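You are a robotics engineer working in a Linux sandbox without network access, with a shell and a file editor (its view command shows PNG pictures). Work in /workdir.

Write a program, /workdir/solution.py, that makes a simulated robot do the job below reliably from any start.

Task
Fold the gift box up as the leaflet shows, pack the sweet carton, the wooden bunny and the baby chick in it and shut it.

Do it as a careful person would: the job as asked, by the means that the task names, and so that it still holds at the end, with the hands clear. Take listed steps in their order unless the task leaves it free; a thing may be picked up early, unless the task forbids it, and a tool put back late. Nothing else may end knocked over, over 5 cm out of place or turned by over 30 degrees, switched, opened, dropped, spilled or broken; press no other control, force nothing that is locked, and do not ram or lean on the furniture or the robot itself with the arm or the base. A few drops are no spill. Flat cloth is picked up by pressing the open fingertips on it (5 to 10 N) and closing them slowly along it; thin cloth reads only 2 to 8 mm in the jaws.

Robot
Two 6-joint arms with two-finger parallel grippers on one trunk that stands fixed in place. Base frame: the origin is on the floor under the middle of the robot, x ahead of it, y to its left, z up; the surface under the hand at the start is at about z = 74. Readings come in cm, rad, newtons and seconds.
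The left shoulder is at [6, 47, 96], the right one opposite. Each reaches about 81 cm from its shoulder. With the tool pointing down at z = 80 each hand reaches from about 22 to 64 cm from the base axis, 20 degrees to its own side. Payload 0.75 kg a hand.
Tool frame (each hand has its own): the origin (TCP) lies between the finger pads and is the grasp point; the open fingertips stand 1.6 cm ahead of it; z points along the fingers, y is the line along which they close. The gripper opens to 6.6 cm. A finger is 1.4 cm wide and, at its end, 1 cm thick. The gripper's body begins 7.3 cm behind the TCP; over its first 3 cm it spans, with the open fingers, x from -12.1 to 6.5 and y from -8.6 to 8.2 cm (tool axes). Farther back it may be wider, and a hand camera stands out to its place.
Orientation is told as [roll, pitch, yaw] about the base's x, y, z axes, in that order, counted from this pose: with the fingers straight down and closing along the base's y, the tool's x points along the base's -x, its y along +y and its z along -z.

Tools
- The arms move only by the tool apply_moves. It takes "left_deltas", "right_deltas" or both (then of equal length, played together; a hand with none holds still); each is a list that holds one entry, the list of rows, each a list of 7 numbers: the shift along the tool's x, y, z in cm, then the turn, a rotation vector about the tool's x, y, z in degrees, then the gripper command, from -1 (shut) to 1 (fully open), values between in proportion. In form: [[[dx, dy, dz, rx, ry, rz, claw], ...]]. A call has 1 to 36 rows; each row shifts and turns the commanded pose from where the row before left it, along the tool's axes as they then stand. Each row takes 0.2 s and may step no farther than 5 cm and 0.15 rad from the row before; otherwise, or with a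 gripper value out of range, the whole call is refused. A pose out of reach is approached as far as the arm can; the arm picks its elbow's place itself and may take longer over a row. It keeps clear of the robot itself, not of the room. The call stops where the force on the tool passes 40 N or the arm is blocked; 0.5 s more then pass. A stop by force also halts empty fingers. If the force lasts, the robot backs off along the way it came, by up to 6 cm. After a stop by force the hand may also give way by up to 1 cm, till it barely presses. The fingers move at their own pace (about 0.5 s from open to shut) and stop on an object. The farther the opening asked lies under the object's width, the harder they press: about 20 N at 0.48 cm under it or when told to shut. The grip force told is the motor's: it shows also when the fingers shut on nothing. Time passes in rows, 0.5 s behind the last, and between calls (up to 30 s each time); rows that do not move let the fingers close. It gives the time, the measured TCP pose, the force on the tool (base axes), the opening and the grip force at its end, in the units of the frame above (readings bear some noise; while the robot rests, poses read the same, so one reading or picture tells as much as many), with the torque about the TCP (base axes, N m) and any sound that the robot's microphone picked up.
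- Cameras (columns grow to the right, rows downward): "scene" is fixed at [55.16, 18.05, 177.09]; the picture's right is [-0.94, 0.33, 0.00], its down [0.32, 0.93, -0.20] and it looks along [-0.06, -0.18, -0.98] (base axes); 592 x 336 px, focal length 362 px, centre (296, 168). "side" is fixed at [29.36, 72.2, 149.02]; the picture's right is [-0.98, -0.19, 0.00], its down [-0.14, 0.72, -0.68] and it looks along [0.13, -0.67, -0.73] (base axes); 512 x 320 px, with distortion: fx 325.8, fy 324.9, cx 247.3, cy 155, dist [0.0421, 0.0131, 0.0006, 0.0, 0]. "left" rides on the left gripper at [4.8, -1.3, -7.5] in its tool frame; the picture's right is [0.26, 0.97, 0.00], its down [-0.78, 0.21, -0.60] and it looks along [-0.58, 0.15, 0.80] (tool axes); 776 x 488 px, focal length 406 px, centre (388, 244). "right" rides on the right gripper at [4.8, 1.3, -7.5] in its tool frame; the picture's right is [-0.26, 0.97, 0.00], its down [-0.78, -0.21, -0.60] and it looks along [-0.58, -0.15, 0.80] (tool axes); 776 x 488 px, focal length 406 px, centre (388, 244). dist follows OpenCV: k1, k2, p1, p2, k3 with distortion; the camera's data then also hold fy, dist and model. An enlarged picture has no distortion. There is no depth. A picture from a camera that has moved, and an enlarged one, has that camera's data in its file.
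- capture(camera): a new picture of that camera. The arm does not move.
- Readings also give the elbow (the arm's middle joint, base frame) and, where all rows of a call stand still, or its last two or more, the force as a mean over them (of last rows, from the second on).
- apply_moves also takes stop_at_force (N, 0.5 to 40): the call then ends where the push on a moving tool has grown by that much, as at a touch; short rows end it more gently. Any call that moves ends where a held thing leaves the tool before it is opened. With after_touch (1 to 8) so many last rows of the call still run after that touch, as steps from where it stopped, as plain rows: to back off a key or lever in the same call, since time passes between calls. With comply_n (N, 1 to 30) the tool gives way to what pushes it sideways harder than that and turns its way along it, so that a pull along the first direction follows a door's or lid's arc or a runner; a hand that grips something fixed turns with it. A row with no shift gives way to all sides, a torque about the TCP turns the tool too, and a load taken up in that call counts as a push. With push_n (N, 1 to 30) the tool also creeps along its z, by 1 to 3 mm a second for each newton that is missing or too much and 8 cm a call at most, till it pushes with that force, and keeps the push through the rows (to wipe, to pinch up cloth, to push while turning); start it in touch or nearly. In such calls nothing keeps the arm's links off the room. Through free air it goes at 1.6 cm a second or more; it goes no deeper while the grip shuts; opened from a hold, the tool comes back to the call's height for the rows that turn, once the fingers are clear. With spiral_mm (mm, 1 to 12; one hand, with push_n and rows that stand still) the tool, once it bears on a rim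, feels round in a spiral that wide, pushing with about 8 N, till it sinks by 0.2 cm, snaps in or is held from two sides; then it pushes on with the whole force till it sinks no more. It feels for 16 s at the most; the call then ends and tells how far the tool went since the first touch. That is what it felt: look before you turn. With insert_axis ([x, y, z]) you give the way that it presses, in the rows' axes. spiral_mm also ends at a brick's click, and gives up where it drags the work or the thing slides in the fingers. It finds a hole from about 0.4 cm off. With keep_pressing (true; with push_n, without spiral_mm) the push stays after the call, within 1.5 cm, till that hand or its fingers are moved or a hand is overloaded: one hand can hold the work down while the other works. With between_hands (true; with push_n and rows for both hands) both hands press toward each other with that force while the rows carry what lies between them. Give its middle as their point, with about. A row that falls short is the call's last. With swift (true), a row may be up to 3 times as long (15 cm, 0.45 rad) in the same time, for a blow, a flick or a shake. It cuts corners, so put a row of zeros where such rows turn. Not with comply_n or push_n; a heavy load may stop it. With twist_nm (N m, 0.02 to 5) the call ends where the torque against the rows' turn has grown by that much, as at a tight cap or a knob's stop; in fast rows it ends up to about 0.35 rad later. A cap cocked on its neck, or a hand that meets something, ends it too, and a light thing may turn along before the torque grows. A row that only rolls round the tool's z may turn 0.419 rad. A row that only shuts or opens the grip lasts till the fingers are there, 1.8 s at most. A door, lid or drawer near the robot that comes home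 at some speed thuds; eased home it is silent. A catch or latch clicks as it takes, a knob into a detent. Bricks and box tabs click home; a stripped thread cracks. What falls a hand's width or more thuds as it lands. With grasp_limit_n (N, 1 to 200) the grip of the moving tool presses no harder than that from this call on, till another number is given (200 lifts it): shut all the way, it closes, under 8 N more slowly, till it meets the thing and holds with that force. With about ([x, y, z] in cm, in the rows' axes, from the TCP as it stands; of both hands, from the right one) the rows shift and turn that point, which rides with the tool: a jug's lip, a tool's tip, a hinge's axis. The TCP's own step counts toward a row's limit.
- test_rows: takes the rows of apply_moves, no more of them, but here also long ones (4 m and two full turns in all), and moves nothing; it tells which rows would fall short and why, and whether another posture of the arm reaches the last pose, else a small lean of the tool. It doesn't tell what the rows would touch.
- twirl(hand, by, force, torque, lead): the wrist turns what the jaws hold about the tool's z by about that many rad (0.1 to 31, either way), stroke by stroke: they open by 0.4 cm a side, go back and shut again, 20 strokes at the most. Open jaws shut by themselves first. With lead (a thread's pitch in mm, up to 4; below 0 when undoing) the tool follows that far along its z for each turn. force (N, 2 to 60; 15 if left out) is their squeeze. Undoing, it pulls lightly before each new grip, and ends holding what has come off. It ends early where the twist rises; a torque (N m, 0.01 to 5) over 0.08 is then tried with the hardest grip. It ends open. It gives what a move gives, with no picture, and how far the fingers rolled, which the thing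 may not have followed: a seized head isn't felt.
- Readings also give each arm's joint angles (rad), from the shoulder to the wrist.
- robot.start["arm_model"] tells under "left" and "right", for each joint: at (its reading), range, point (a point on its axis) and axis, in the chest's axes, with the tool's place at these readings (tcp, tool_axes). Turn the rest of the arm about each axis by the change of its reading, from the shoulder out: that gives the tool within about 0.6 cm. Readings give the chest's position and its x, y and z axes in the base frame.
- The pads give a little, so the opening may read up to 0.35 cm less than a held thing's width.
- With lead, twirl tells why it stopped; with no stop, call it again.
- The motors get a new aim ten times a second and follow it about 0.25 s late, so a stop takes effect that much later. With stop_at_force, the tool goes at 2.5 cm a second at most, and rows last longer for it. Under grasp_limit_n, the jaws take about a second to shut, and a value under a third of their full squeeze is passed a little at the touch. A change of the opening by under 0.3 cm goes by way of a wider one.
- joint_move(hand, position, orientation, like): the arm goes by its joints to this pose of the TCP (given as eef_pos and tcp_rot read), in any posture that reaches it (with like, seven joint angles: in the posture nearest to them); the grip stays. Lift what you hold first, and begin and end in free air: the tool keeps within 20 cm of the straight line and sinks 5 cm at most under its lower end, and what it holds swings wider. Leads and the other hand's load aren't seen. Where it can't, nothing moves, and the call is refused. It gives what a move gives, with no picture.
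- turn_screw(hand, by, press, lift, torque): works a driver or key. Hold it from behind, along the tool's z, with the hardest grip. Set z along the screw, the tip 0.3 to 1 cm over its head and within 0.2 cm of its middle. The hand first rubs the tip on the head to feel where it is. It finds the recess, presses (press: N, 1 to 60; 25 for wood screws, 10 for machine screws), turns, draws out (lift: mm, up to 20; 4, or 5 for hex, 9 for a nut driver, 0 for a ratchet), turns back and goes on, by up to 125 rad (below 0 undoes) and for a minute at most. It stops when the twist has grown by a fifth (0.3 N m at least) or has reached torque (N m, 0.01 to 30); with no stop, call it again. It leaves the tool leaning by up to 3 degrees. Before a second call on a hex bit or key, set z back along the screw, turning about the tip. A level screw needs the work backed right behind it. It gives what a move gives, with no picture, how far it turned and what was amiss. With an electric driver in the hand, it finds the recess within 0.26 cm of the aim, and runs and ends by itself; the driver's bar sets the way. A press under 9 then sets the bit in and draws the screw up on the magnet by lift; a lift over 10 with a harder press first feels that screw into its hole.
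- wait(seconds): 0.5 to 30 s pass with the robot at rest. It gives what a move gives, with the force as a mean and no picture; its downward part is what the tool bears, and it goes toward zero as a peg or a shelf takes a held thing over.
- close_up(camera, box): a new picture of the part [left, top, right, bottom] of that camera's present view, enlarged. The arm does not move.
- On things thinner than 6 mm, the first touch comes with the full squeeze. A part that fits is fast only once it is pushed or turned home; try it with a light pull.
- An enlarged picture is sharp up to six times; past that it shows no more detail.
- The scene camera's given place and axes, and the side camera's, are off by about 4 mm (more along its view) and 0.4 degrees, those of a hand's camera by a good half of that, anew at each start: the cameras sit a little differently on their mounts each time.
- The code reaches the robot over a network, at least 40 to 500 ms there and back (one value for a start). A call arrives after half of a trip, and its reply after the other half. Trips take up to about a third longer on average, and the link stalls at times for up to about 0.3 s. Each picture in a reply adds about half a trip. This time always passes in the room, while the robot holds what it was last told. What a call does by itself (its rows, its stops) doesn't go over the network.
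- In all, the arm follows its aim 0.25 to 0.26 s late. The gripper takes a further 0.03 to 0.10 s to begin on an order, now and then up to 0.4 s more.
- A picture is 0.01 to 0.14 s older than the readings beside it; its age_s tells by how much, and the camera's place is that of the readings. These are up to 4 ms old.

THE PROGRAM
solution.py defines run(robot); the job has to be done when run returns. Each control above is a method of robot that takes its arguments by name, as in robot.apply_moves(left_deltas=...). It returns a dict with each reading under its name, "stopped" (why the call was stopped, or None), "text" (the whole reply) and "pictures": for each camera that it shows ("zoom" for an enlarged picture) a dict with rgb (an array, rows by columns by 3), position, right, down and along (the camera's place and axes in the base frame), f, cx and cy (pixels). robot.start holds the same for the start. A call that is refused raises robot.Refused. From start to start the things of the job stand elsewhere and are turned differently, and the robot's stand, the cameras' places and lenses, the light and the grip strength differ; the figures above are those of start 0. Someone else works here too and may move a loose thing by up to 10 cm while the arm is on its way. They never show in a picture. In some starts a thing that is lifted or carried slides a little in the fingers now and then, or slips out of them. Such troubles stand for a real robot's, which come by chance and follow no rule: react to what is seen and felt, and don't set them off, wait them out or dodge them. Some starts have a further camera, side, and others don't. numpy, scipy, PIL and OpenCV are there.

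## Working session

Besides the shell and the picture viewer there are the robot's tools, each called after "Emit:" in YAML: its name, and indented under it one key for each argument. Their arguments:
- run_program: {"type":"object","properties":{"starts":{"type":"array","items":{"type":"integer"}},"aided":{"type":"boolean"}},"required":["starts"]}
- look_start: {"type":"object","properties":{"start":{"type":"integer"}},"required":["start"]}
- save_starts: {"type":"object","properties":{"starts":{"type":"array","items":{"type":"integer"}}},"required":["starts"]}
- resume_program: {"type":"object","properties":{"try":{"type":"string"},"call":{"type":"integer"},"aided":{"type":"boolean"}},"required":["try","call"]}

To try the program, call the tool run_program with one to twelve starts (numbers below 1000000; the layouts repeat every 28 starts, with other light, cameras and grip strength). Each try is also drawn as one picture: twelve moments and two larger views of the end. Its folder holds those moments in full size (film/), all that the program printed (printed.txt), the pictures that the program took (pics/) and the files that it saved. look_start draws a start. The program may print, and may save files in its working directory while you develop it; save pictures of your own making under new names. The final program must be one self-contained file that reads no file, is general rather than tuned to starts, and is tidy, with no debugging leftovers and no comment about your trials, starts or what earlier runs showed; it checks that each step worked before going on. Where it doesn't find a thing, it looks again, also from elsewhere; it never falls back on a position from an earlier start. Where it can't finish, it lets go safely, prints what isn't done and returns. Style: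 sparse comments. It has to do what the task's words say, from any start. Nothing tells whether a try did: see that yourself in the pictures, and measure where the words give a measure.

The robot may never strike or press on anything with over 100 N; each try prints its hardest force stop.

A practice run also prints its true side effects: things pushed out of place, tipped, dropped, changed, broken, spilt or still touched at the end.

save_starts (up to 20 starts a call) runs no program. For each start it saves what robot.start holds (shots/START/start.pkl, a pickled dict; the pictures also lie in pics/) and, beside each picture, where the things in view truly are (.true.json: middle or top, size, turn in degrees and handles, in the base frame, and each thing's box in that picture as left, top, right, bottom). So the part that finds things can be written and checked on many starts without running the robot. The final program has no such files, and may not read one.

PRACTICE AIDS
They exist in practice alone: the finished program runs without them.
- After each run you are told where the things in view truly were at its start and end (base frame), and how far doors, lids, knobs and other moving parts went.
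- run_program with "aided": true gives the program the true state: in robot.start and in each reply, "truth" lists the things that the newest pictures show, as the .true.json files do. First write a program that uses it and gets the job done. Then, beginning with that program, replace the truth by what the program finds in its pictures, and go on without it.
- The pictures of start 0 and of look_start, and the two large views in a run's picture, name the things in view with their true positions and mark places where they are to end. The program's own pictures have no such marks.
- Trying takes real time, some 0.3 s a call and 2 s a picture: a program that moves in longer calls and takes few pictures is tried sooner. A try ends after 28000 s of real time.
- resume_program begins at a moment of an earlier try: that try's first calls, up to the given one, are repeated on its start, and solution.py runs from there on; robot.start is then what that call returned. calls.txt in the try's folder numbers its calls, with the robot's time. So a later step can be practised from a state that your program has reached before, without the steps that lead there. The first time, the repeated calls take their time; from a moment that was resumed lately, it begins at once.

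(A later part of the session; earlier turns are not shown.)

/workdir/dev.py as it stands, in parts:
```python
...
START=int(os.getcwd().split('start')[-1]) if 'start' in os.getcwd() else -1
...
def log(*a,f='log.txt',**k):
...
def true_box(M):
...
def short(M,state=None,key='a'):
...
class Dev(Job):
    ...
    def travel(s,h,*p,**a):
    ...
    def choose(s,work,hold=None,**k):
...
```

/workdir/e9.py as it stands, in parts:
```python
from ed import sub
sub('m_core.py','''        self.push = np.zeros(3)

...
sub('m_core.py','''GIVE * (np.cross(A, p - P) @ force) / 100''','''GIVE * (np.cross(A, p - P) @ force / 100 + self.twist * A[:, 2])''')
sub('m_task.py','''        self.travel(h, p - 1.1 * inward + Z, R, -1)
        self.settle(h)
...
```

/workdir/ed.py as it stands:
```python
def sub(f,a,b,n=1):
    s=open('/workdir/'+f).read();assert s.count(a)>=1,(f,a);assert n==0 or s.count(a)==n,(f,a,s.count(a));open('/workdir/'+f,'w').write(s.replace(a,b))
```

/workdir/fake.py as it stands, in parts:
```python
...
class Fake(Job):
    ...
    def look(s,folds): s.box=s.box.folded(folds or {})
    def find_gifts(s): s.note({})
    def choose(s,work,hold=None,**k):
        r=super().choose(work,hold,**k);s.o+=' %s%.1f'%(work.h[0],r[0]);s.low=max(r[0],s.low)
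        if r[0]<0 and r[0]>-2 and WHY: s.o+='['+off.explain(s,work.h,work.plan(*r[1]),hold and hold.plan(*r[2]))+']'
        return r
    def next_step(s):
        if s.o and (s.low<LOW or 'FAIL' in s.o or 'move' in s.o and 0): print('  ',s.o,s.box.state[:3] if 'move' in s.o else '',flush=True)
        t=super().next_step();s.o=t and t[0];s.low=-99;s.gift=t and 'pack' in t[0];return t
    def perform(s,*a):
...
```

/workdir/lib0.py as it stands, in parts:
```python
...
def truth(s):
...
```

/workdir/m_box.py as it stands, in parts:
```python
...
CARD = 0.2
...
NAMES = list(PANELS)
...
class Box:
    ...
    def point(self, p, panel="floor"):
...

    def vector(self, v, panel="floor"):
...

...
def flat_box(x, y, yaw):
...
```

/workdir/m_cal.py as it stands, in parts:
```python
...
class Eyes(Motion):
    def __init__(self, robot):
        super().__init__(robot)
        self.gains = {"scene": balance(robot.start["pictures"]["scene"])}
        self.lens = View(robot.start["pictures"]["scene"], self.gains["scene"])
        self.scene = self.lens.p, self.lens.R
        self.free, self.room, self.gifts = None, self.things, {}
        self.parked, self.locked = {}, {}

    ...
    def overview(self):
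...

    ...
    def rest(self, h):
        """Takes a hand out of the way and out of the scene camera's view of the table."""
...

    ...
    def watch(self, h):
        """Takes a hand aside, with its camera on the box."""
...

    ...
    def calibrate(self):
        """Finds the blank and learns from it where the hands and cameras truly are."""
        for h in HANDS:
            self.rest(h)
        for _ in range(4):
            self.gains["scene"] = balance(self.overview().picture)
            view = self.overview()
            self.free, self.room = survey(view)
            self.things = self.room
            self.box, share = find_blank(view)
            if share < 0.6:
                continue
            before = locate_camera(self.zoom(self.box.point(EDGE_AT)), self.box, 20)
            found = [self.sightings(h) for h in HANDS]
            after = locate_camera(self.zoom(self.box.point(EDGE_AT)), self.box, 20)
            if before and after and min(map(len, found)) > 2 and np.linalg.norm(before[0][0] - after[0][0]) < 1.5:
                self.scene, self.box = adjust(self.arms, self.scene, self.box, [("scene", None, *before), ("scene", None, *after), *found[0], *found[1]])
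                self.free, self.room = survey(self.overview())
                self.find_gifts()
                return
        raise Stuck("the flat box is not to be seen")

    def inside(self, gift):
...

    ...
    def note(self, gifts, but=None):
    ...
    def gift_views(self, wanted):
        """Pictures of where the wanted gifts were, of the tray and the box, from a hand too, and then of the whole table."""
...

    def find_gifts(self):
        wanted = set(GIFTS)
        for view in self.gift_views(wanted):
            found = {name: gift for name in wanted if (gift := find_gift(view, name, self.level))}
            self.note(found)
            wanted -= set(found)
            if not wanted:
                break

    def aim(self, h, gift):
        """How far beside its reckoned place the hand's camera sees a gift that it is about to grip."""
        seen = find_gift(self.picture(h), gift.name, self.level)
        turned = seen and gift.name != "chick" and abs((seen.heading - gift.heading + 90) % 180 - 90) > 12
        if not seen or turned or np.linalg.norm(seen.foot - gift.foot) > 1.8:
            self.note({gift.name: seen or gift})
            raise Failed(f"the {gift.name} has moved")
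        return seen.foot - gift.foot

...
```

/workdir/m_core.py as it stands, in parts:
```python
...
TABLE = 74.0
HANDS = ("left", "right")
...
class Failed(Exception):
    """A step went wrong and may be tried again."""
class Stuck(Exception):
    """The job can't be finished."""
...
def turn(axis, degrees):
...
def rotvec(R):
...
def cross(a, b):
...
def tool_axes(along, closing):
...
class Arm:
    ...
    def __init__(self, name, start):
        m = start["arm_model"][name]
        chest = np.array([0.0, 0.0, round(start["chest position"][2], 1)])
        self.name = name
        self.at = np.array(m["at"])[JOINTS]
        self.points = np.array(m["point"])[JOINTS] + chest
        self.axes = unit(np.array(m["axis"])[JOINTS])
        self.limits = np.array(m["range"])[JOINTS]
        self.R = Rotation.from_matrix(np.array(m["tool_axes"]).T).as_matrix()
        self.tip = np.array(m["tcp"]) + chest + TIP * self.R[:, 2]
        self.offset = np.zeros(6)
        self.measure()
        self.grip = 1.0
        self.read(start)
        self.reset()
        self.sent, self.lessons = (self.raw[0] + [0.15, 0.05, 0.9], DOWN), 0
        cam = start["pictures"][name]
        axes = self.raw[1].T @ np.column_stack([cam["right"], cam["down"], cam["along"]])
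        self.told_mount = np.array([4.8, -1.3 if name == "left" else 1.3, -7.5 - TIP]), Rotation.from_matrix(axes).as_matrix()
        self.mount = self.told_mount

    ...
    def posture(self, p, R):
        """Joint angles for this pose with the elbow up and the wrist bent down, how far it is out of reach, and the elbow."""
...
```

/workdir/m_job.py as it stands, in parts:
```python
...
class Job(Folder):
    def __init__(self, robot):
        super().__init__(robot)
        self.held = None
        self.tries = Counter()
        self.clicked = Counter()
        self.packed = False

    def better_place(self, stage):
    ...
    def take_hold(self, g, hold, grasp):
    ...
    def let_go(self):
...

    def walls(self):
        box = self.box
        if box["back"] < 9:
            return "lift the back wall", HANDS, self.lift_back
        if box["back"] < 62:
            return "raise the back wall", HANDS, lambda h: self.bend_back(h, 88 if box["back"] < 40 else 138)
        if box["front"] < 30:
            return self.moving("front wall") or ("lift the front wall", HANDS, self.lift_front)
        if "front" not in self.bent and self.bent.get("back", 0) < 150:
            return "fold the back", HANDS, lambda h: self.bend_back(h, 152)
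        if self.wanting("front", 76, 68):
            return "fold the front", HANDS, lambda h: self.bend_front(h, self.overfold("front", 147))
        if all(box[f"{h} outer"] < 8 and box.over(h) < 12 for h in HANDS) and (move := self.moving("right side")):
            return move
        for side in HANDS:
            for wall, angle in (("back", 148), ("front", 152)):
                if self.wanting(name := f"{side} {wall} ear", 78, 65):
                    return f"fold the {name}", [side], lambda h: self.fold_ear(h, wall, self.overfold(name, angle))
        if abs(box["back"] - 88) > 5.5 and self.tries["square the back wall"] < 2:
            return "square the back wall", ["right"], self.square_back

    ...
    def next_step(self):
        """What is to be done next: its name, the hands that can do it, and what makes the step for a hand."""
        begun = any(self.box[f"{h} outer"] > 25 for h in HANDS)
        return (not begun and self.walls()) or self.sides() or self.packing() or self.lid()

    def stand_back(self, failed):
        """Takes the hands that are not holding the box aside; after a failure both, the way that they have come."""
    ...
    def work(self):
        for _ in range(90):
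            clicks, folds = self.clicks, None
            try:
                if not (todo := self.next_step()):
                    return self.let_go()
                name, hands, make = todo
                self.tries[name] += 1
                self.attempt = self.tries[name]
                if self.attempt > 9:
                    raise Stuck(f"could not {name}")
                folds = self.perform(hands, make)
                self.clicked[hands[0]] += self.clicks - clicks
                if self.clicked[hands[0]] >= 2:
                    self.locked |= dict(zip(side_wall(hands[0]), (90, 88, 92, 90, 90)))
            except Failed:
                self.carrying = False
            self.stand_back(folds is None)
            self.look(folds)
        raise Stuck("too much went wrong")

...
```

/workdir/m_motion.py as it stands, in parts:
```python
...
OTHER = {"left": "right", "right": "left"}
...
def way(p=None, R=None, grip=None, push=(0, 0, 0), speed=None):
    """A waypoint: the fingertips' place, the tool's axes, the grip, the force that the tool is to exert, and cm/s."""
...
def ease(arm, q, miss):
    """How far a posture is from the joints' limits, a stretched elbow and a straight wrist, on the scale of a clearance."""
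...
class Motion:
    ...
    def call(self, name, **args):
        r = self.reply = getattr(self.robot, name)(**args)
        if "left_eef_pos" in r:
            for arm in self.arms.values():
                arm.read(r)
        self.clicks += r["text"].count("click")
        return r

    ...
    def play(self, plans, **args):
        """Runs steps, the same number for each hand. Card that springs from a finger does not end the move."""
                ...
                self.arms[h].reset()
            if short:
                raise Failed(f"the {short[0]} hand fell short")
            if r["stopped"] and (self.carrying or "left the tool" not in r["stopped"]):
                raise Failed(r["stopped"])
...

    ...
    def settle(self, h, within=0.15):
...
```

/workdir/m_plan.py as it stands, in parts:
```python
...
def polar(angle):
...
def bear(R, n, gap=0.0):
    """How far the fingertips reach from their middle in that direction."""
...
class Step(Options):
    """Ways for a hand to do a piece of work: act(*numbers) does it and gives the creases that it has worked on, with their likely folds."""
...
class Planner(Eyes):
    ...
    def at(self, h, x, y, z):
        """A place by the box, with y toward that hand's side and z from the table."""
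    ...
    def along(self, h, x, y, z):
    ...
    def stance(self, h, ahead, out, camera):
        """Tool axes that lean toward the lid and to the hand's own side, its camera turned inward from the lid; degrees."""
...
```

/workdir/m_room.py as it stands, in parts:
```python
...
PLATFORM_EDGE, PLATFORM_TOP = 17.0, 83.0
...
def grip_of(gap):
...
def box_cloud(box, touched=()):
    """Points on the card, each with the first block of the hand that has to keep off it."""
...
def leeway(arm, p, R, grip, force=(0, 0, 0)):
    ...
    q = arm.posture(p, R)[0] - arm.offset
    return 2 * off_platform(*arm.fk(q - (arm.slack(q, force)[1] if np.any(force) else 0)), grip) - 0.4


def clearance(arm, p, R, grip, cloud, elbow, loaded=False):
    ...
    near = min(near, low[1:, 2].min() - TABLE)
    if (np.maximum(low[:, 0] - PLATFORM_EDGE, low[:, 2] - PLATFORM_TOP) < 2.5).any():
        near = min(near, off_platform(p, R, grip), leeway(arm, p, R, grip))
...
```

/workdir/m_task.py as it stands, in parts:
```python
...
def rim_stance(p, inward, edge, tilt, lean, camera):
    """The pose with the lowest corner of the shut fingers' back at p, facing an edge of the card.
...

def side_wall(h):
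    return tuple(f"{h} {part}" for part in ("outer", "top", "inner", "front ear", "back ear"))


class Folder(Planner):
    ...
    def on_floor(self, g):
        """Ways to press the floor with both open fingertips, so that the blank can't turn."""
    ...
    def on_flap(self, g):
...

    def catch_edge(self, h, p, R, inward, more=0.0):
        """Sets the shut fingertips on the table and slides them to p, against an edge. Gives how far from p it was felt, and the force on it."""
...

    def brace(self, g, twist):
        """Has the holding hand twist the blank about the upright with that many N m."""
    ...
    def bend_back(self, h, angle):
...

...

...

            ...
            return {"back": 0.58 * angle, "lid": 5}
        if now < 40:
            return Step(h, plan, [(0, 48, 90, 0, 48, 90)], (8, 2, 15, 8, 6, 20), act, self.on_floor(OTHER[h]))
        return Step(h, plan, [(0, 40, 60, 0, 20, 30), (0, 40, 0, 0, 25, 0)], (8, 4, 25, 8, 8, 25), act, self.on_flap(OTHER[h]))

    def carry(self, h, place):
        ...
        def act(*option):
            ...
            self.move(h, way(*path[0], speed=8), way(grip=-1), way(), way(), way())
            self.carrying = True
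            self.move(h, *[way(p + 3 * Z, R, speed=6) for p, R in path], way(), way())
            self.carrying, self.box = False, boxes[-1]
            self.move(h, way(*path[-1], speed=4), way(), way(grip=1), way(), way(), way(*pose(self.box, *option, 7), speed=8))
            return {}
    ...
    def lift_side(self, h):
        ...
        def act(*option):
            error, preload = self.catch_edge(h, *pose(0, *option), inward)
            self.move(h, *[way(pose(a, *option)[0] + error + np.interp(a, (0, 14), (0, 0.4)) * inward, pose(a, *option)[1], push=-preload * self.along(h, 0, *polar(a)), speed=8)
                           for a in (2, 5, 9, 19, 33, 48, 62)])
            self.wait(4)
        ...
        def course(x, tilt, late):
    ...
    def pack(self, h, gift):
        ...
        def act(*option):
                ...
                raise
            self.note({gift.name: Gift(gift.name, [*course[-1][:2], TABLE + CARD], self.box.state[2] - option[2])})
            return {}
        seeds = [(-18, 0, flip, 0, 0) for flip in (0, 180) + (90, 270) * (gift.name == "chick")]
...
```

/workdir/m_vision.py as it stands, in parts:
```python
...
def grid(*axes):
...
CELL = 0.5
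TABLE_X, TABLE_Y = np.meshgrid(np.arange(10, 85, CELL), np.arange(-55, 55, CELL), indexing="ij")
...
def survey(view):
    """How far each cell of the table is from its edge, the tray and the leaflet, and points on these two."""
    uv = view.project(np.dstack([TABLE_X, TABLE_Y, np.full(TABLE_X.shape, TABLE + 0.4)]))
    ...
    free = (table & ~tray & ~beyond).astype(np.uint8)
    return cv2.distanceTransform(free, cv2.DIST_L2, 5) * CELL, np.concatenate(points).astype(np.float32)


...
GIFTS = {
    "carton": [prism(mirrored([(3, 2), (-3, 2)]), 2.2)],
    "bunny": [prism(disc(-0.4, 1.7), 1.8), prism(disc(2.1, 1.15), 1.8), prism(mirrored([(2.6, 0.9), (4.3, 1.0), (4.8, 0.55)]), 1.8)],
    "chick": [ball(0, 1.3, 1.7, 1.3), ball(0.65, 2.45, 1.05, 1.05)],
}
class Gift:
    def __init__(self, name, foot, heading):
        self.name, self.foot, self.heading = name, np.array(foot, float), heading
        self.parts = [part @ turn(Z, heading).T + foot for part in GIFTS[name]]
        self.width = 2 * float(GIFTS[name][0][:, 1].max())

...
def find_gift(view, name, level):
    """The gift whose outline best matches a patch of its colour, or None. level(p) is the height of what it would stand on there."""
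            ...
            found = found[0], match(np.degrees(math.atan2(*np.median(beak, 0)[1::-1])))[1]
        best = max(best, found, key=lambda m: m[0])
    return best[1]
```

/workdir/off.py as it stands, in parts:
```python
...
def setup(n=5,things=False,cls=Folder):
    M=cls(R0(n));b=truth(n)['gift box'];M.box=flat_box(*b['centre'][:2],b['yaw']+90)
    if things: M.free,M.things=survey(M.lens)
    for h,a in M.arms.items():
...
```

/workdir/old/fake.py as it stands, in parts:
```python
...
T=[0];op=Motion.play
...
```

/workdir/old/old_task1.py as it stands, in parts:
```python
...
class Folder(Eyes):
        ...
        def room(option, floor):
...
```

View /workdir/v/fb.png

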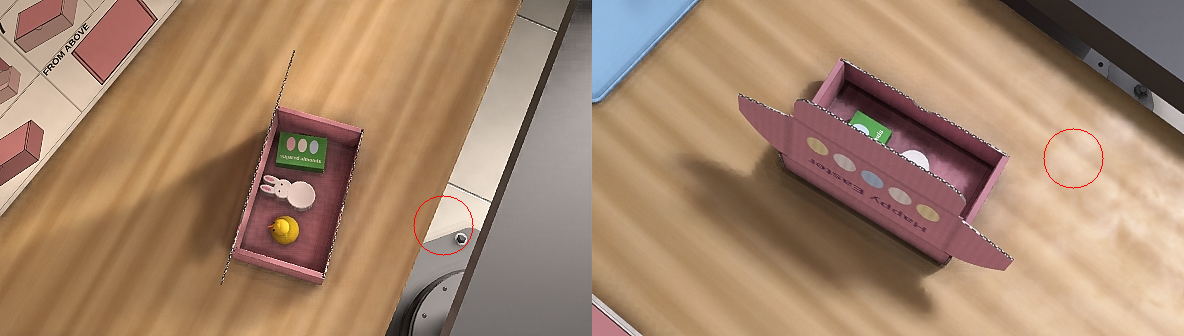

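```bash
cd /workdir; mkdir -p snap/079; cp m_*.py dev.py snap/079/; cat > e10.py <<'E'
from ed import sub
# tray outline from the survey
sub('m_vision.py','"""How far each cell of the table is from its edge, the tray and the leaflet, and points on these two."""','"""How far each cell of the table is from its edge, the tray and the leaflet, points on these two, and the tray\'s rectangle."""')
sub('m_vision.py','''    return cv2.distanceTransform(free, cv2.DIST_L2, 5) * CELL, np.concatenate(points).astype(np.float32)
''','''    middle, size, yaw = cv2.minAreaRect(np.float32(np.c_[TABLE_X[tray], TABLE_Y[tray]]))
    return cv2.distanceTransform(free, cv2.DIST_L2, 5) * CELL, np.concatenate(points).astype(np.float32), (np.array([*middle, yaw]), np.array(size) / 2)
''')
sub('m_vision.py','''    def __init__(self, name, foot, heading):
        self.name, self.foot, self.heading = name, np.array(foot, float), heading
''','''    def __init__(self, name, foot, heading):
        self.name, self.foot, self.heading, self.match = name, np.array(foot, float), heading, 1.0
''')
sub('m_vision.py','''        best = max(best, found, key=lambda m: m[0])
''','''        found[1].match = found[0]
        best = max(best, found, key=lambda m: m[0])
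''')
sub('m_cal.py','''        self.free, self.room, self.gifts = None, self.things, {}
''','''        self.free, self.room, self.tray = None, self.things, None
        self.gifts, self.stowed, self.mirages = {}, set(), []
''')
sub('m_cal.py','self.free, self.room = survey(view)','self.free, self.room, self.tray = survey(view)')
sub('m_cal.py','''                self.free, self.room = survey(self.overview())
                self.find_gifts()
                return
        raise Stuck("the flat box is not to be seen")
''','''                return self.take_stock()
        raise Stuck("the flat box is not to be seen")

    def take_stock(self):
        for h in HANDS:
            self.rest(h)
        self.free, self.room, self.tray = survey(self.overview())
        self.find_gifts()
''')
sub('m_cal.py','''    def find_gifts(self):
        wanted = set(GIFTS)
        for view in self.gift_views(wanted):
            found = {name: gift for name in wanted if (gift := find_gift(view, name, self.level))}
''','''    def credible(self, gift):
        """A gift that was set down in the box is taken to lie outside it only on good evidence."""
        return gift.name not in self.stowed or self.inside(gift) or (gift.match > 0.78 and all(np.linalg.norm(gift.foot - p) > 3 for p in self.mirages))

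    def find_gifts(self):
        wanted = set(GIFTS)
        self.note({name: Gift(name, self.box.point([0, 0, CARD / 2]), 0) for name in self.stowed})
        for view in self.gift_views(wanted):
            found = {name: gift for name in wanted if (gift := find_gift(view, name, self.level)) and self.credible(gift)}
''')
sub('m_cal.py','''            self.note({gift.name: seen or gift})
''','''            self.mirages += [gift.foot] * (not seen)
            self.note({gift.name: seen or gift})
''')
sub('m_task.py','''            self.carrying = True
            try:
                self.move(h, way(p + 8 * Z, speed=10))''','''            self.carrying = True
            self.stowed.discard(gift.name)
            try:
                self.move(h, way(p + 8 * Z, speed=10))''')
sub('m_task.py','''            self.note({gift.name: Gift(gift.name, [*course[-1][:2], TABLE + CARD], self.box.state[2] - option[2])})
''','''            self.stowed.add(gift.name)
            self.note({gift.name: Gift(gift.name, [*course[-1][:2], TABLE + CARD], self.box.state[2] - option[2])})
''')
# margin after a shortfall
sub('m_core.py','''        self.offset = np.zeros(6)
''','''        self.offset, self.shy = np.zeros(6), 0.0
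''')
sub('m_room.py','else 0)), grip) - 0.4','else 0)), grip) - 0.4 - 2 * arm.shy')
sub('m_room.py','low[:, 2] - PLATFORM_TOP) < 2.5).any()','low[:, 2] - PLATFORM_TOP) < 2.5 + arm.shy).any()')
sub('m_motion.py','''            if short:
                raise''','''            if short:
                self.arms[short[0]].shy = min(self.arms[short[0]].shy + 0.5, 1.0)
                raise''')
sub('m_job.py','''                self.clicked[hands[0]] += self.clicks - clicks
''','''                for arm in self.arms.values():
                    arm.shy = 0.0
                self.clicked[hands[0]] += self.clicks - clicks
''')
# first raise with the flap hold
sub('m_task.py','''        if now < 40:
            return Step(h, plan, [(0, 48, 90, 0, 48, 90)], (8, 2, 15, 8, 6, 20), act, self.on_floor(OTHER[h]))
''','''        if now < 40:
            return Step(h, plan, [(0, 48, 90, 0, 48, 90)], (8, 2, 15, 8, 6, 20), act, self.on_flap(OTHER[h]))
''')
sub('m_task.py','''            error, preload = self.catch_edge(h, *pose(0, *option), inward)
            self.move(h, *[way(pose(a, *option)[0] + error + np.interp(a, (0, 14), (0, 0.4)) * inward,''','''            error, preload = self.catch_edge(h, *pose(0, *option), inward)
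            lead = (0, 0.25, 0.1, 0.4)[(self.attempt - 1) % 4]
            self.move(h, *[way(pose(a, *option)[0] + error + np.interp(a, (0, 14), (lead, 0.4)) * inward,''')
# the tray
sub('m_task.py','''    def catch_edge(self''','''    def shift_tray(self, h, place):
        """Moves the tray to that place by its rim, gripped near the corner that lies on the blank."""
        now, half = self.tray
        places = np.linspace(now, place, 4)
        card = box_cloud(self.box)[:, :3]
        corner = half * np.sign(in_tray(card[outside_tray(card, now, half).argmin()], now))

        def pose(at, side, along, camera, tilt):
            across = np.eye(3)[round(side)] * np.sign(corner[round(side)])
            rim = np.array([*corner, 0]) - 0.1 * across - along * np.eye(3)[1 - round(side)] * np.sign(corner[1 - round(side)])
            turned = turn(Z, at[2])
            R = turned @ turn(across, tilt) @ tool_axes(-Z, camera * across)
            return turned @ rim + [*at[:2], TABLE + 0.5 + bear(R, Z)], R

        def plan(*option):
            return [(way(*pose(at, *option), grip_of(2.4)), self.box, NAMES) for at in (now, place)]

        def act(*option):
            path = [pose(at, *option) for at in places]
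            self.travel(h, path[0][0] + 4 * Z, path[0][1], grip_of(2.4))
            self.settle(h)
            self.move(h, way(*path[0], speed=4), way(), way(grip=-1), *[way()] * 4)
            if self.arms[h].gap > 1.2:
                raise Failed("the tray's rim is not in the fingers")
            self.move(h, *[way(p + 0.4 * Z, R, speed=3) for p, R in path], way(*path[-1]), way(), *[way(grip=grip_of(2.4))] * 3, way(path[-1][0] + 5 * Z, speed=6))
            return {}
        return Step(h, plan, [(side, 3, camera, 0) for side in (0, 1) for camera in (1, -1)], (0, 0.7, 0, 8), act)

    def catch_edge(self''')
sub('m_task.py','''def side_wall(h):''','''def in_tray(points, place):
    return ((points - [*place[:2], 0]) @ turn(Z, place[2]))[..., :2]


def outside_tray(points, place, half):
    """How far each point lies outside the tray's outline."""
    return (np.abs(in_tray(points, place)) - half).max(-1)


def side_wall(h):''')
sub('m_job.py','''        self.packed = False
''','''        self.cleared = self.packed = False
        self.tray_home = None
''')
sub('m_job.py','''    def walls(self):
''','''    def clearing(self):
        """A tray that lies on the blank is shifted off it, by as little as will do."""
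        if self.cleared:
            return None
        if self.tray_home is not None:
            self.take_stock()
        (now, half), card = self.tray, box_cloud(self.box)[:, :3]
        if self.tray_home is None:
            self.tray_home = now
        self.cleared = outside_tray(card, now, half).min() > 0.1 or self.tries["shift the tray"] >= 3
        if not self.cleared:
            near = np.r_[card, self.room[self.room[:, 2] < TABLE + 0.1, :3]]
            near = near[outside_tray(near, now, half) < 8]
            home = self.tray_home + Z * 90 * round((now[2] - self.tray_home[2]) / 90)
            moves = [m for m in grid(*[np.arange(-4, 4.1, 0.5)] * 2, np.arange(-12, 13, 4)) if math.hypot(*m[:2]) < 3.7]
            move = min(moves, key=lambda m: ((m / [5, 5, 25]) ** 2).sum() + 4 * max(1.3 - outside_tray(near, home + m, half).min(), 0) ** 2)
            return "shift the tray", HANDS[::-1], lambda h: self.shift_tray(h, home + move)

    def walls(self):
''')
sub('m_job.py','return (not begun and self.walls())','return self.clearing() or (not begun and self.walls())')
sub('off.py','M.free,M.things=survey(M.lens)','M.free,M.things,M.tray=survey(M.lens)')
sub('fake.py','''    def find_gifts(s): s.note({})
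''','''    def find_gifts(s): s.note({})
    def take_stock(s): pass
    def shift_tray(s,h,place):
        st=super().shift_tray(h,place);act=st.act
        def a(*o): r=act(*o);print('tray',s.tray,place-s.tray[0],o);s.tray=(place,s.tray[1]);return r
        st.act=a;return st
''')
E
python3 e10.py; cat > t9.py <<'E'
import off
from off import *
from m_job import *
for n in range(28):
    M=setup(n,True,Job);T=truth(n);t=T.get('gift tray')
    card=box_cloud(M.box)[:,:3]
    print(n,np.round(M.tray[0],1),np.round(M.tray[1],1),t and (t['centre'][:2],t['yaw']),'%.1f'%outside_tray(card,*M.tray).min(),t and '%.1f'%outside_tray(card,np.array([*t['centre'][:2],t['yaw']]),np.array([6.5,12.5])).min())
E
python3 t9.py
```

```text
0 [ 51.4 -16.1  45. ] [12.2  6.4] ([50.5, -17.6], -46.0) 6.7 7.3
1 [ 39.7 -24.9  23.2] [12.5  6.6] ([39.1, -25.0], -67.0) 8.9 8.9
2 [ 34.8 -30.4  26.6] [12.4  6.5] ([34.7, -30.3], -64.0) 2.2 2.2
3 [ 45.  -33.4  18.4] [ 6.4 12.4] None 4.4 None
4 [ 58.3 -15.7  37.9] [ 6.5 12.5] None 2.1 None
5 [ 53.3 -24.2  77.5] [12.5  6.6] ([52.5, -24.0], -12.0) 5.4 4.8
6 [ 42.3 -26.8  65. ] [12.5  6.5] None 1.2 None
7 [ 49.  -29.5  90. ] [ 6. 12.] ([48.5, -30.1], 90.0) 17.5 17.6
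8 [ 42.6 -22.9  45. ] [12.2  6.4] ([42.1, -23.9], 135.0) -2.2 -1.9
9 [ 51.  -30.5  85.2] [12.4  6.7] None 10.5 None
10 [ 39.4 -29.1  80. ] [12.4  6.6] ([39.4, -29.1], -10.0) 6.9 6.9
11 [ 34.4 -25.8   7.1] [ 6.6 12.5] ([33.9, -26.4], -173.0) 1.5 2.1
12 [ 54.5 -21.1  12.5] [12.4  6.6] None 15.0 None
13 [ 37.5 -20.3  35.8] [12.5  6.5] None 3.7 None
14 [ 44.7 -24.1  20.6] [ 6.4 12.6] ([44.5, -24.5], 20.0) -2.2 -1.8
15 [52.8 -6.  90. ] [12.5  6.2] None 0.4 None
16 [ 53.4 -36.2   5.7] [12.4  6.6] None 18.5 None
17 [ 39.8 -30.5  90. ] [ 6.5 12.2] None 8.2 None
18 [ 35.6 -24.4  17.1] [12.5  6.6] ([35.4, -24.8], -73.0) 4.8 5.2
19 [ 48.6 -22.5  14. ] [ 6.7 12.6] ([47.7, -23.1], -167.0) 1.0 1.4
20 [ 39.2 -19.2   2.9] [12.4  6.4] ([39.9, -19.5], 93.0) 4.9 5.2
21 [ 43.7 -15.4  57.1] [ 6.7 12.7] ([43.0, -15.3], -123.0) 1.8 1.4
22 [ 41.6 -26.2  76. ] [9.9 6.6] ([40.9, -30.1], -16.0) 3.9 4.9
23 [ 37.6 -21.4  83.4] [ 6.7 12.7] None 9.9 None
24 [ 52.2 -20.6  81.9] [ 6.7 12.5] ([50.2, -21.0], -98.0) 5.3 5.7
25 [ 40.5 -24.4  23.2] [12.1  6.4] ([39.7, -26.6], 113.0) 14.0 15.7
26 [ 47.1 -15.4   5.2] [12.5  6.7] ([45.8, -15.6], 95.0) 8.5 8.6
27 [ 52.2 -29.1  24.8] [12.5  6.7] ([51.6, -28.3], 114.0) 23.8 22.8
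```

```bash
cd /workdir; python3 - <<'E'
import cv2,numpy as np
print(cv2.minAreaRect(np.float32(np.c_[[],[]])))
from ed import sub
sub('m_job.py','half).min() > 0.1 or','half).min() > -0.3 or')
E
cat > t10.py <<'E'
import sys;sys.argv=sys.argv[:1]
from fake import *
for n in (8,14,15):
    M=off.setup(n,True,Fake);M.room=M.things;M.o='';M.low=0;T=truth(n)
    for name in GIFTS:
        g=find_gift(M.lens,name,M.level)
        if g: M.gifts[name]=g;print(name,'%.2f'%g.match,end=' ')
    M.note({})
    if n==15: M.tray[0][1]+=1.5
    for a in M.arms.values(): a.sent=a.fk(a.q)
    t0=time.time();t=M.clearing();print(n,t and t[0],time.time()-t0)
    if t: M.perform(*t[1:]);print(M.o,outside_tray(box_cloud(M.box)[:,:3],*M.tray).min(),M.clearing(),M.T)
E
python3 t10.py
```

```text
((0.0, 0.0), (0.0, 0.0), 0.0)
carton 0.96 bunny 0.91 chick 0.71 8 shift the tray 0.07881617546081543Traceback (most recent call last):
  File "/workdir/t10.py", line 12, in <module>
    if t: M.perform(*t[1:]);print(M.o,outside_tray(box_cloud(M.box)[:,:3],*M.tray).min(),M.clearing(),M.T)
          ~~~~~~~~~^^^^^^^^
  File "/workdir/fake.py", line 36, in perform
    try: return super().perform(*a)
                ~~~~~~~~~~~~~~~^^^^
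  File "/workdir/m_job.py", line 87, in perform
    choices.append((*self.choose(step, step.hold), step))
                     ~~~~~~~~~~~^^^^^^^^^^^^^^^^^
  File "/workdir/fake.py", line 29, in choose
    r=super().choose(work,hold,**k);s.o+=' %s%.1f'%(work.h[0],r[0]);s.low=max(r[0],s.low)
  File "/workdir/m_plan.py", line 99, in choose
    for score, k in sorted(((worth(seed), k) for k, seed in enumerate(seeds)), reverse=True)[:3]:
                    ~~~~~~^^^^^^^^^^^^^^^^^^^^^^^^^^^^^^^^^^^^^^^^^^^^^^^^^^^^^^^^^^^^^^^^^^
  File "/workdir/m_plan.py", line 99, in <genexpr>
    for score, k in sorted(((worth(seed), k) for k, seed in enumerate(seeds)), reverse=True)[:3]:
                             ~~~~~^^^^^^
  File "/workdir/m_plan.py", line 92, in worth
    for room in self.rooms(h, work.plan(*option[:n]), hold and hold.plan(*option[n:]), borne, clouds):
                ~~~~~~~~~~^^^^^^^^^^^^^^^^^^^^^^^^^^^^^^^^^^^^^^^^^^^^^^^^^^^^^^^^^^^^^^^^^^^^^^^^^^^
  File "/workdir/m_plan.py", line 77, in rooms
    yield clearance(arm, *point[:3], np.r_[cloud(box, touched), beside], elbow)
                                           ~~~~~^^^^^^^^^^^^^^
  File "/workdir/m_plan.py", line 60, in cloud
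    if key not in clouds:
       ^^^^^^^^^^^^^^^^^
TypeError: unhashable type: 'list'
```

```bash
cd /workdir; python3 -c "
from ed import sub
sub('m_task.py','self.box, NAMES) for at','self.box, tuple(NAMES)) for at')"; python3 t10.py
cat > p10.py <<'E'
from dev import *
BASE=dict(lean0=-4,down=0,yaw=0,dt=0,prof=(2,9),P=4.2,wing=0)
VAR=dict(A={},B=dict(lean0=-9),C=dict(down=5),D=dict(yaw=7),E=dict(dt=12),F=dict(dt=-9),G=dict(prof=(3,-2)),H=dict(prof=(1.5,20)),I=dict(wing=1),J=dict(P=6.5))
def trial(M,h,tilt,key):
    v=BASE|VAR[key];P=v['P'];tilt=tilt+v['dt']
    g=OTHER[h];M.box=flat_box(*true_box(M).state[:3]);box=M.box;y0=box.state[2]
    inward,ahead=M.along(h,0,-1,0),box.vector(X)
    def pose(a):
        c,s=polar(a);ce,se=polar(a+min(a/4,3))
        R=turn(box.vector([ce,0,se]),-SIDE[h]*np.interp(a,(0,v['prof'][0],10,20,36),(v['lean0'],v['prof'][1],max(14,v['prof'][1]),max(16,v['prof'][1]),35)))@turn(Z,SIDE[h]*v['yaw'])@M.stance(h,-tilt,0,0)
        return M.at(h,WIDE+17.7*c,7.84,17.7*s)-R[:,1]*np.sign(R[:,1]@inward)+0.7*R[:,0]*np.sign(R[:,0]@ahead),R
    A1,A2,A3=(.5,1.2,2,3),(6,10,15),(10,6)
    if v['wing']:
        inward=M.along(h,-.942,-.337,0);edge=M.along(h,.337,-.942,0)
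        def pose(a):
            c,s=polar(a)
            return rim_stance(M.at(h,11.35+8.85*c,11.45,8.85*s),inward,edge,7,np.interp(a,(0,6,17),(-4,10,16)),v['cam'])
        arm=M.arms[h]
        def ez(cam):
            v['cam']=cam;return min(ease(arm,*arm.posture(*pose(a))[:2]) for a in(0,17))
        e=ez(max((1,-1),key=ez))
        if e<-1: log('\n I no reach %.1f'%e,end='');return
        A1,A2,A3=(2,4,6),(11,15),(11,6)
    def st():
        t=true_box(M);return '%.0f/%.0f'%(t['back'],t['lid'])
    M.attempt=1;log('\n '+key,end=' ')
    n=M.robot.n;error,P=M.catch_edge(h,*pose(0),inward,P-3.6);log('c%d'%(M.robot.n-n),end=' ')
    if v['down']: M.move(h,way(push=P*inward-(v['down']+1.5)*Z))
    M.brace(g,-cross(pose(0)[0]-M.arms[g].pose[0],P*inward)[2]/100*0.7)
    log('e',box.R[0].T@error*10,'r',np.degrees(box.R[0].T@rotvec(M.arms[h].pose[1]@pose(0)[1].T)),st(),end=' | ')
    arc=lambda *A:[way(pose(a)[0]+error,pose(a)[1],push=P*inward,speed=12) for a in A]
    M.move(h,*arc(*A1));log(st(),end=' | ');M.move(h,*arc(*A2));log(st(),'y%.0f'%(true_box(M).state[2]-y0),end=' | ')
    M.move(h,*arc(*A3));M.brace(g,0)
    M.move(h,way(),way(arc(6)[0][0]-2.5*inward+Z));log('end',st(),end='')
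def probe(M):
    for rnd in range(2):
        M.box=flat_box(*true_box(M).state[:3]);ch=[]
        for step in map(M.lift_back,HANDS):
            ch.append((*M.choose(step,step.hold),step))
            if ch[-1][0]>.6: break
        room,option,grasp,step=max(ch,key=lambda c:c[0]);h=step.h;log(option,grasp,end='')
        M.watch(h);M.take_hold(OTHER[h],step.hold,grasp)
        for i in range(10):
            if time.time()>LIMIT[0]: return
            try: trial(M,h,option[0],'ABCDEFGHIJ'[(i*(1,3)[rnd]+START)%10])
            except Failed as e:
                log('FAILED',str(e)[:50],end='');M.arms[OTHER[h]].twist=0;M.stand_back(True);M.take_hold(OTHER[h],M.on_floor(OTHER[h]),grasp)
        M.let_go();M.watch(h)
E
cat > t6.py <<'E'
import sys;sys.argv=sys.argv[:1]
from fake import *
import p10
p10.true_box=lambda M:M.box;p10.log=lambda *a,**k:print(*a,**k)
for n in (23,2):
    M=off.setup(n,True,Fake);M.room=M.things;M.o='';M.low=0;M.robot.n=0
    for a in M.arms.values(): a.sent=a.fk(a.q)
    p10.probe(M);print(M.T)
E
python3 t6.py | cut -c1-100 | awk 'NR<13 || /I |FAIL/ || length($0)<10'
```

```text
carton 0.96 bunny 0.91 chick 0.71 8 shift the tray 0.13298511505126953
tray (array([ 42.6, -22.9,  45. ]), array([12.2,  6.4])) [  1.5  -2.  -12. ] (np.float64(0.0), np.float64(2.980976819477562), np.float64(-1.0), np.float64(-2.0217997310222904))
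 r0.6 1.2566712699999352 None 14.5
carton 0.96 bunny 0.93 chick 0.72 14 shift the tray 0.10740232467651367
tray (array([ 44.7, -24.1,  20.6]), array([ 6.4, 12.6])) [ 2. -3.  0.] (np.float64(0.0), np.float64(3.0), np.float64(-1.0), np.float64(0.0))
 r1.5 1.276769841970106 None 14.100000000000001
carton 0.94 bunny 0.77 15 shift the tray 0.08013916015625
tray (array([52.8, -4.5, 90. ]), array([12.5,  6.2])) [ 0.  -2.5  0. ] (np.float64(0.0), np.float64(1.6410064690671242), np.float64(-1.0), np.float64(-22.032508313203238))
 r0.2 l0.8 1.4017844200134277 None 16.400000000000002
[14.8] [-1.   5.1 70.  46.3]
 J c0 e [0. 0. 0.] r [-0. -0. -0.] 0/0 | 0/0 | 0/0 y0 | end 0/0
 A c0 e [0. 0. 0.] r [-0. -0. -0.] 0/0 | 0/0 | 0/0 y0 | end 0/0
 B c0 e [0. 0. 0.] r [-0. -0. -0.] 0/0 | 0/0 | 0/0 y0 | end 0/0
 C c0 e [0. 0. 0.] r [-0. -0. -0.] 0/0 | 0/0 | 0/0 y0 | end 0/0
 D c0 e [0. 0. 0.] r [-0. -0. -0.] 0/0 | 0/0 | 0/0 y0 | end 0/0
 E c0 e [0. 0. 0.] r [-0. -0. -0.] 0/0 | 0/0 | 0/0 y0 | end 0/0
 F c0 e [0. 0. 0.] r [-0. -0. -0.] 0/0 | 0/0 | 0/0 y0 | end 0/0
 G c0 e [0. 0. 0.] r [-0. -0. -0.] 0/0 | 0/0 | 0/0 y0 | end 0/0
 H c0 e [0. 0. 0.] r [-0. -0. -0.] 0/0 | 0/0 | 0/0 y0 | end 0/0
 I c0 e [-0. -0.  0.] r [-0. -0.  0.] 0/0 | 0/0 | 0/0 y0 | end 0/0[14.8] [-1.   5.1 70.  46.3]
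 J c0 e [0. 0. 0.] r [-0. -0. -0.] 0/0 | 0/0 | 0/0 y0 | end 0/0
 I c0 e [-0. -0.  0.] r [-0. -0.  0.] 0/0 | 0/0 | 0/0 y0 | end 0/0
 I c0 e [0. 0. 0.] r [-0.  0.  0.] 0/0 | 0/0 | 0/0 y0 | end 0/0[14.] [-1.  5. 70. 47.]
 I c0 e [0. 0. 0.] r [-0.  0.  0.] 0/0 | 0/0 | 0/0 y0 | end 0/0
```

```bash
cd /workdir; sed -i 's/edge=M.along(h,.337,-.942,0)/edge=M.along(h,-.337,.942,0)/' p10.py; python3 t6.py | grep -E "I |FAIL|^[0-9]" | cut -c1-80; cat > solution.py <<F
import sys;sys.path.insert(0,'/workdir')
from p10 import *
LIMIT[0]=$(( $(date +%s) + 17 * 60 ))
def run(robot):
    if START in (1016,1022): PROBE.append(1);go(robot,Aided)
    else: go(robot,Aided,then=probe)
F
```

```text
 I c0 e [-0. -0.  0.] r [ 0. -0.  0.] 0/0 | 0/0 | 0/0 y0 | end 0/0[14.8] [-1.   
 I c0 e [-0. -0.  0.] r [ 0. -0.  0.] 0/0 | 0/0 | 0/0 y0 | end 0/0
 I c0 e [0. 0. 0.] r [ 0. -0.  0.] 0/0 | 0/0 | 0/0 y0 | end 0/0[14.] [-1.  5. 70
 I c0 e [0. 0. 0.] r [ 0. -0.  0.] 0/0 | 0/0 | 0/0 y0 | end 0/0
```

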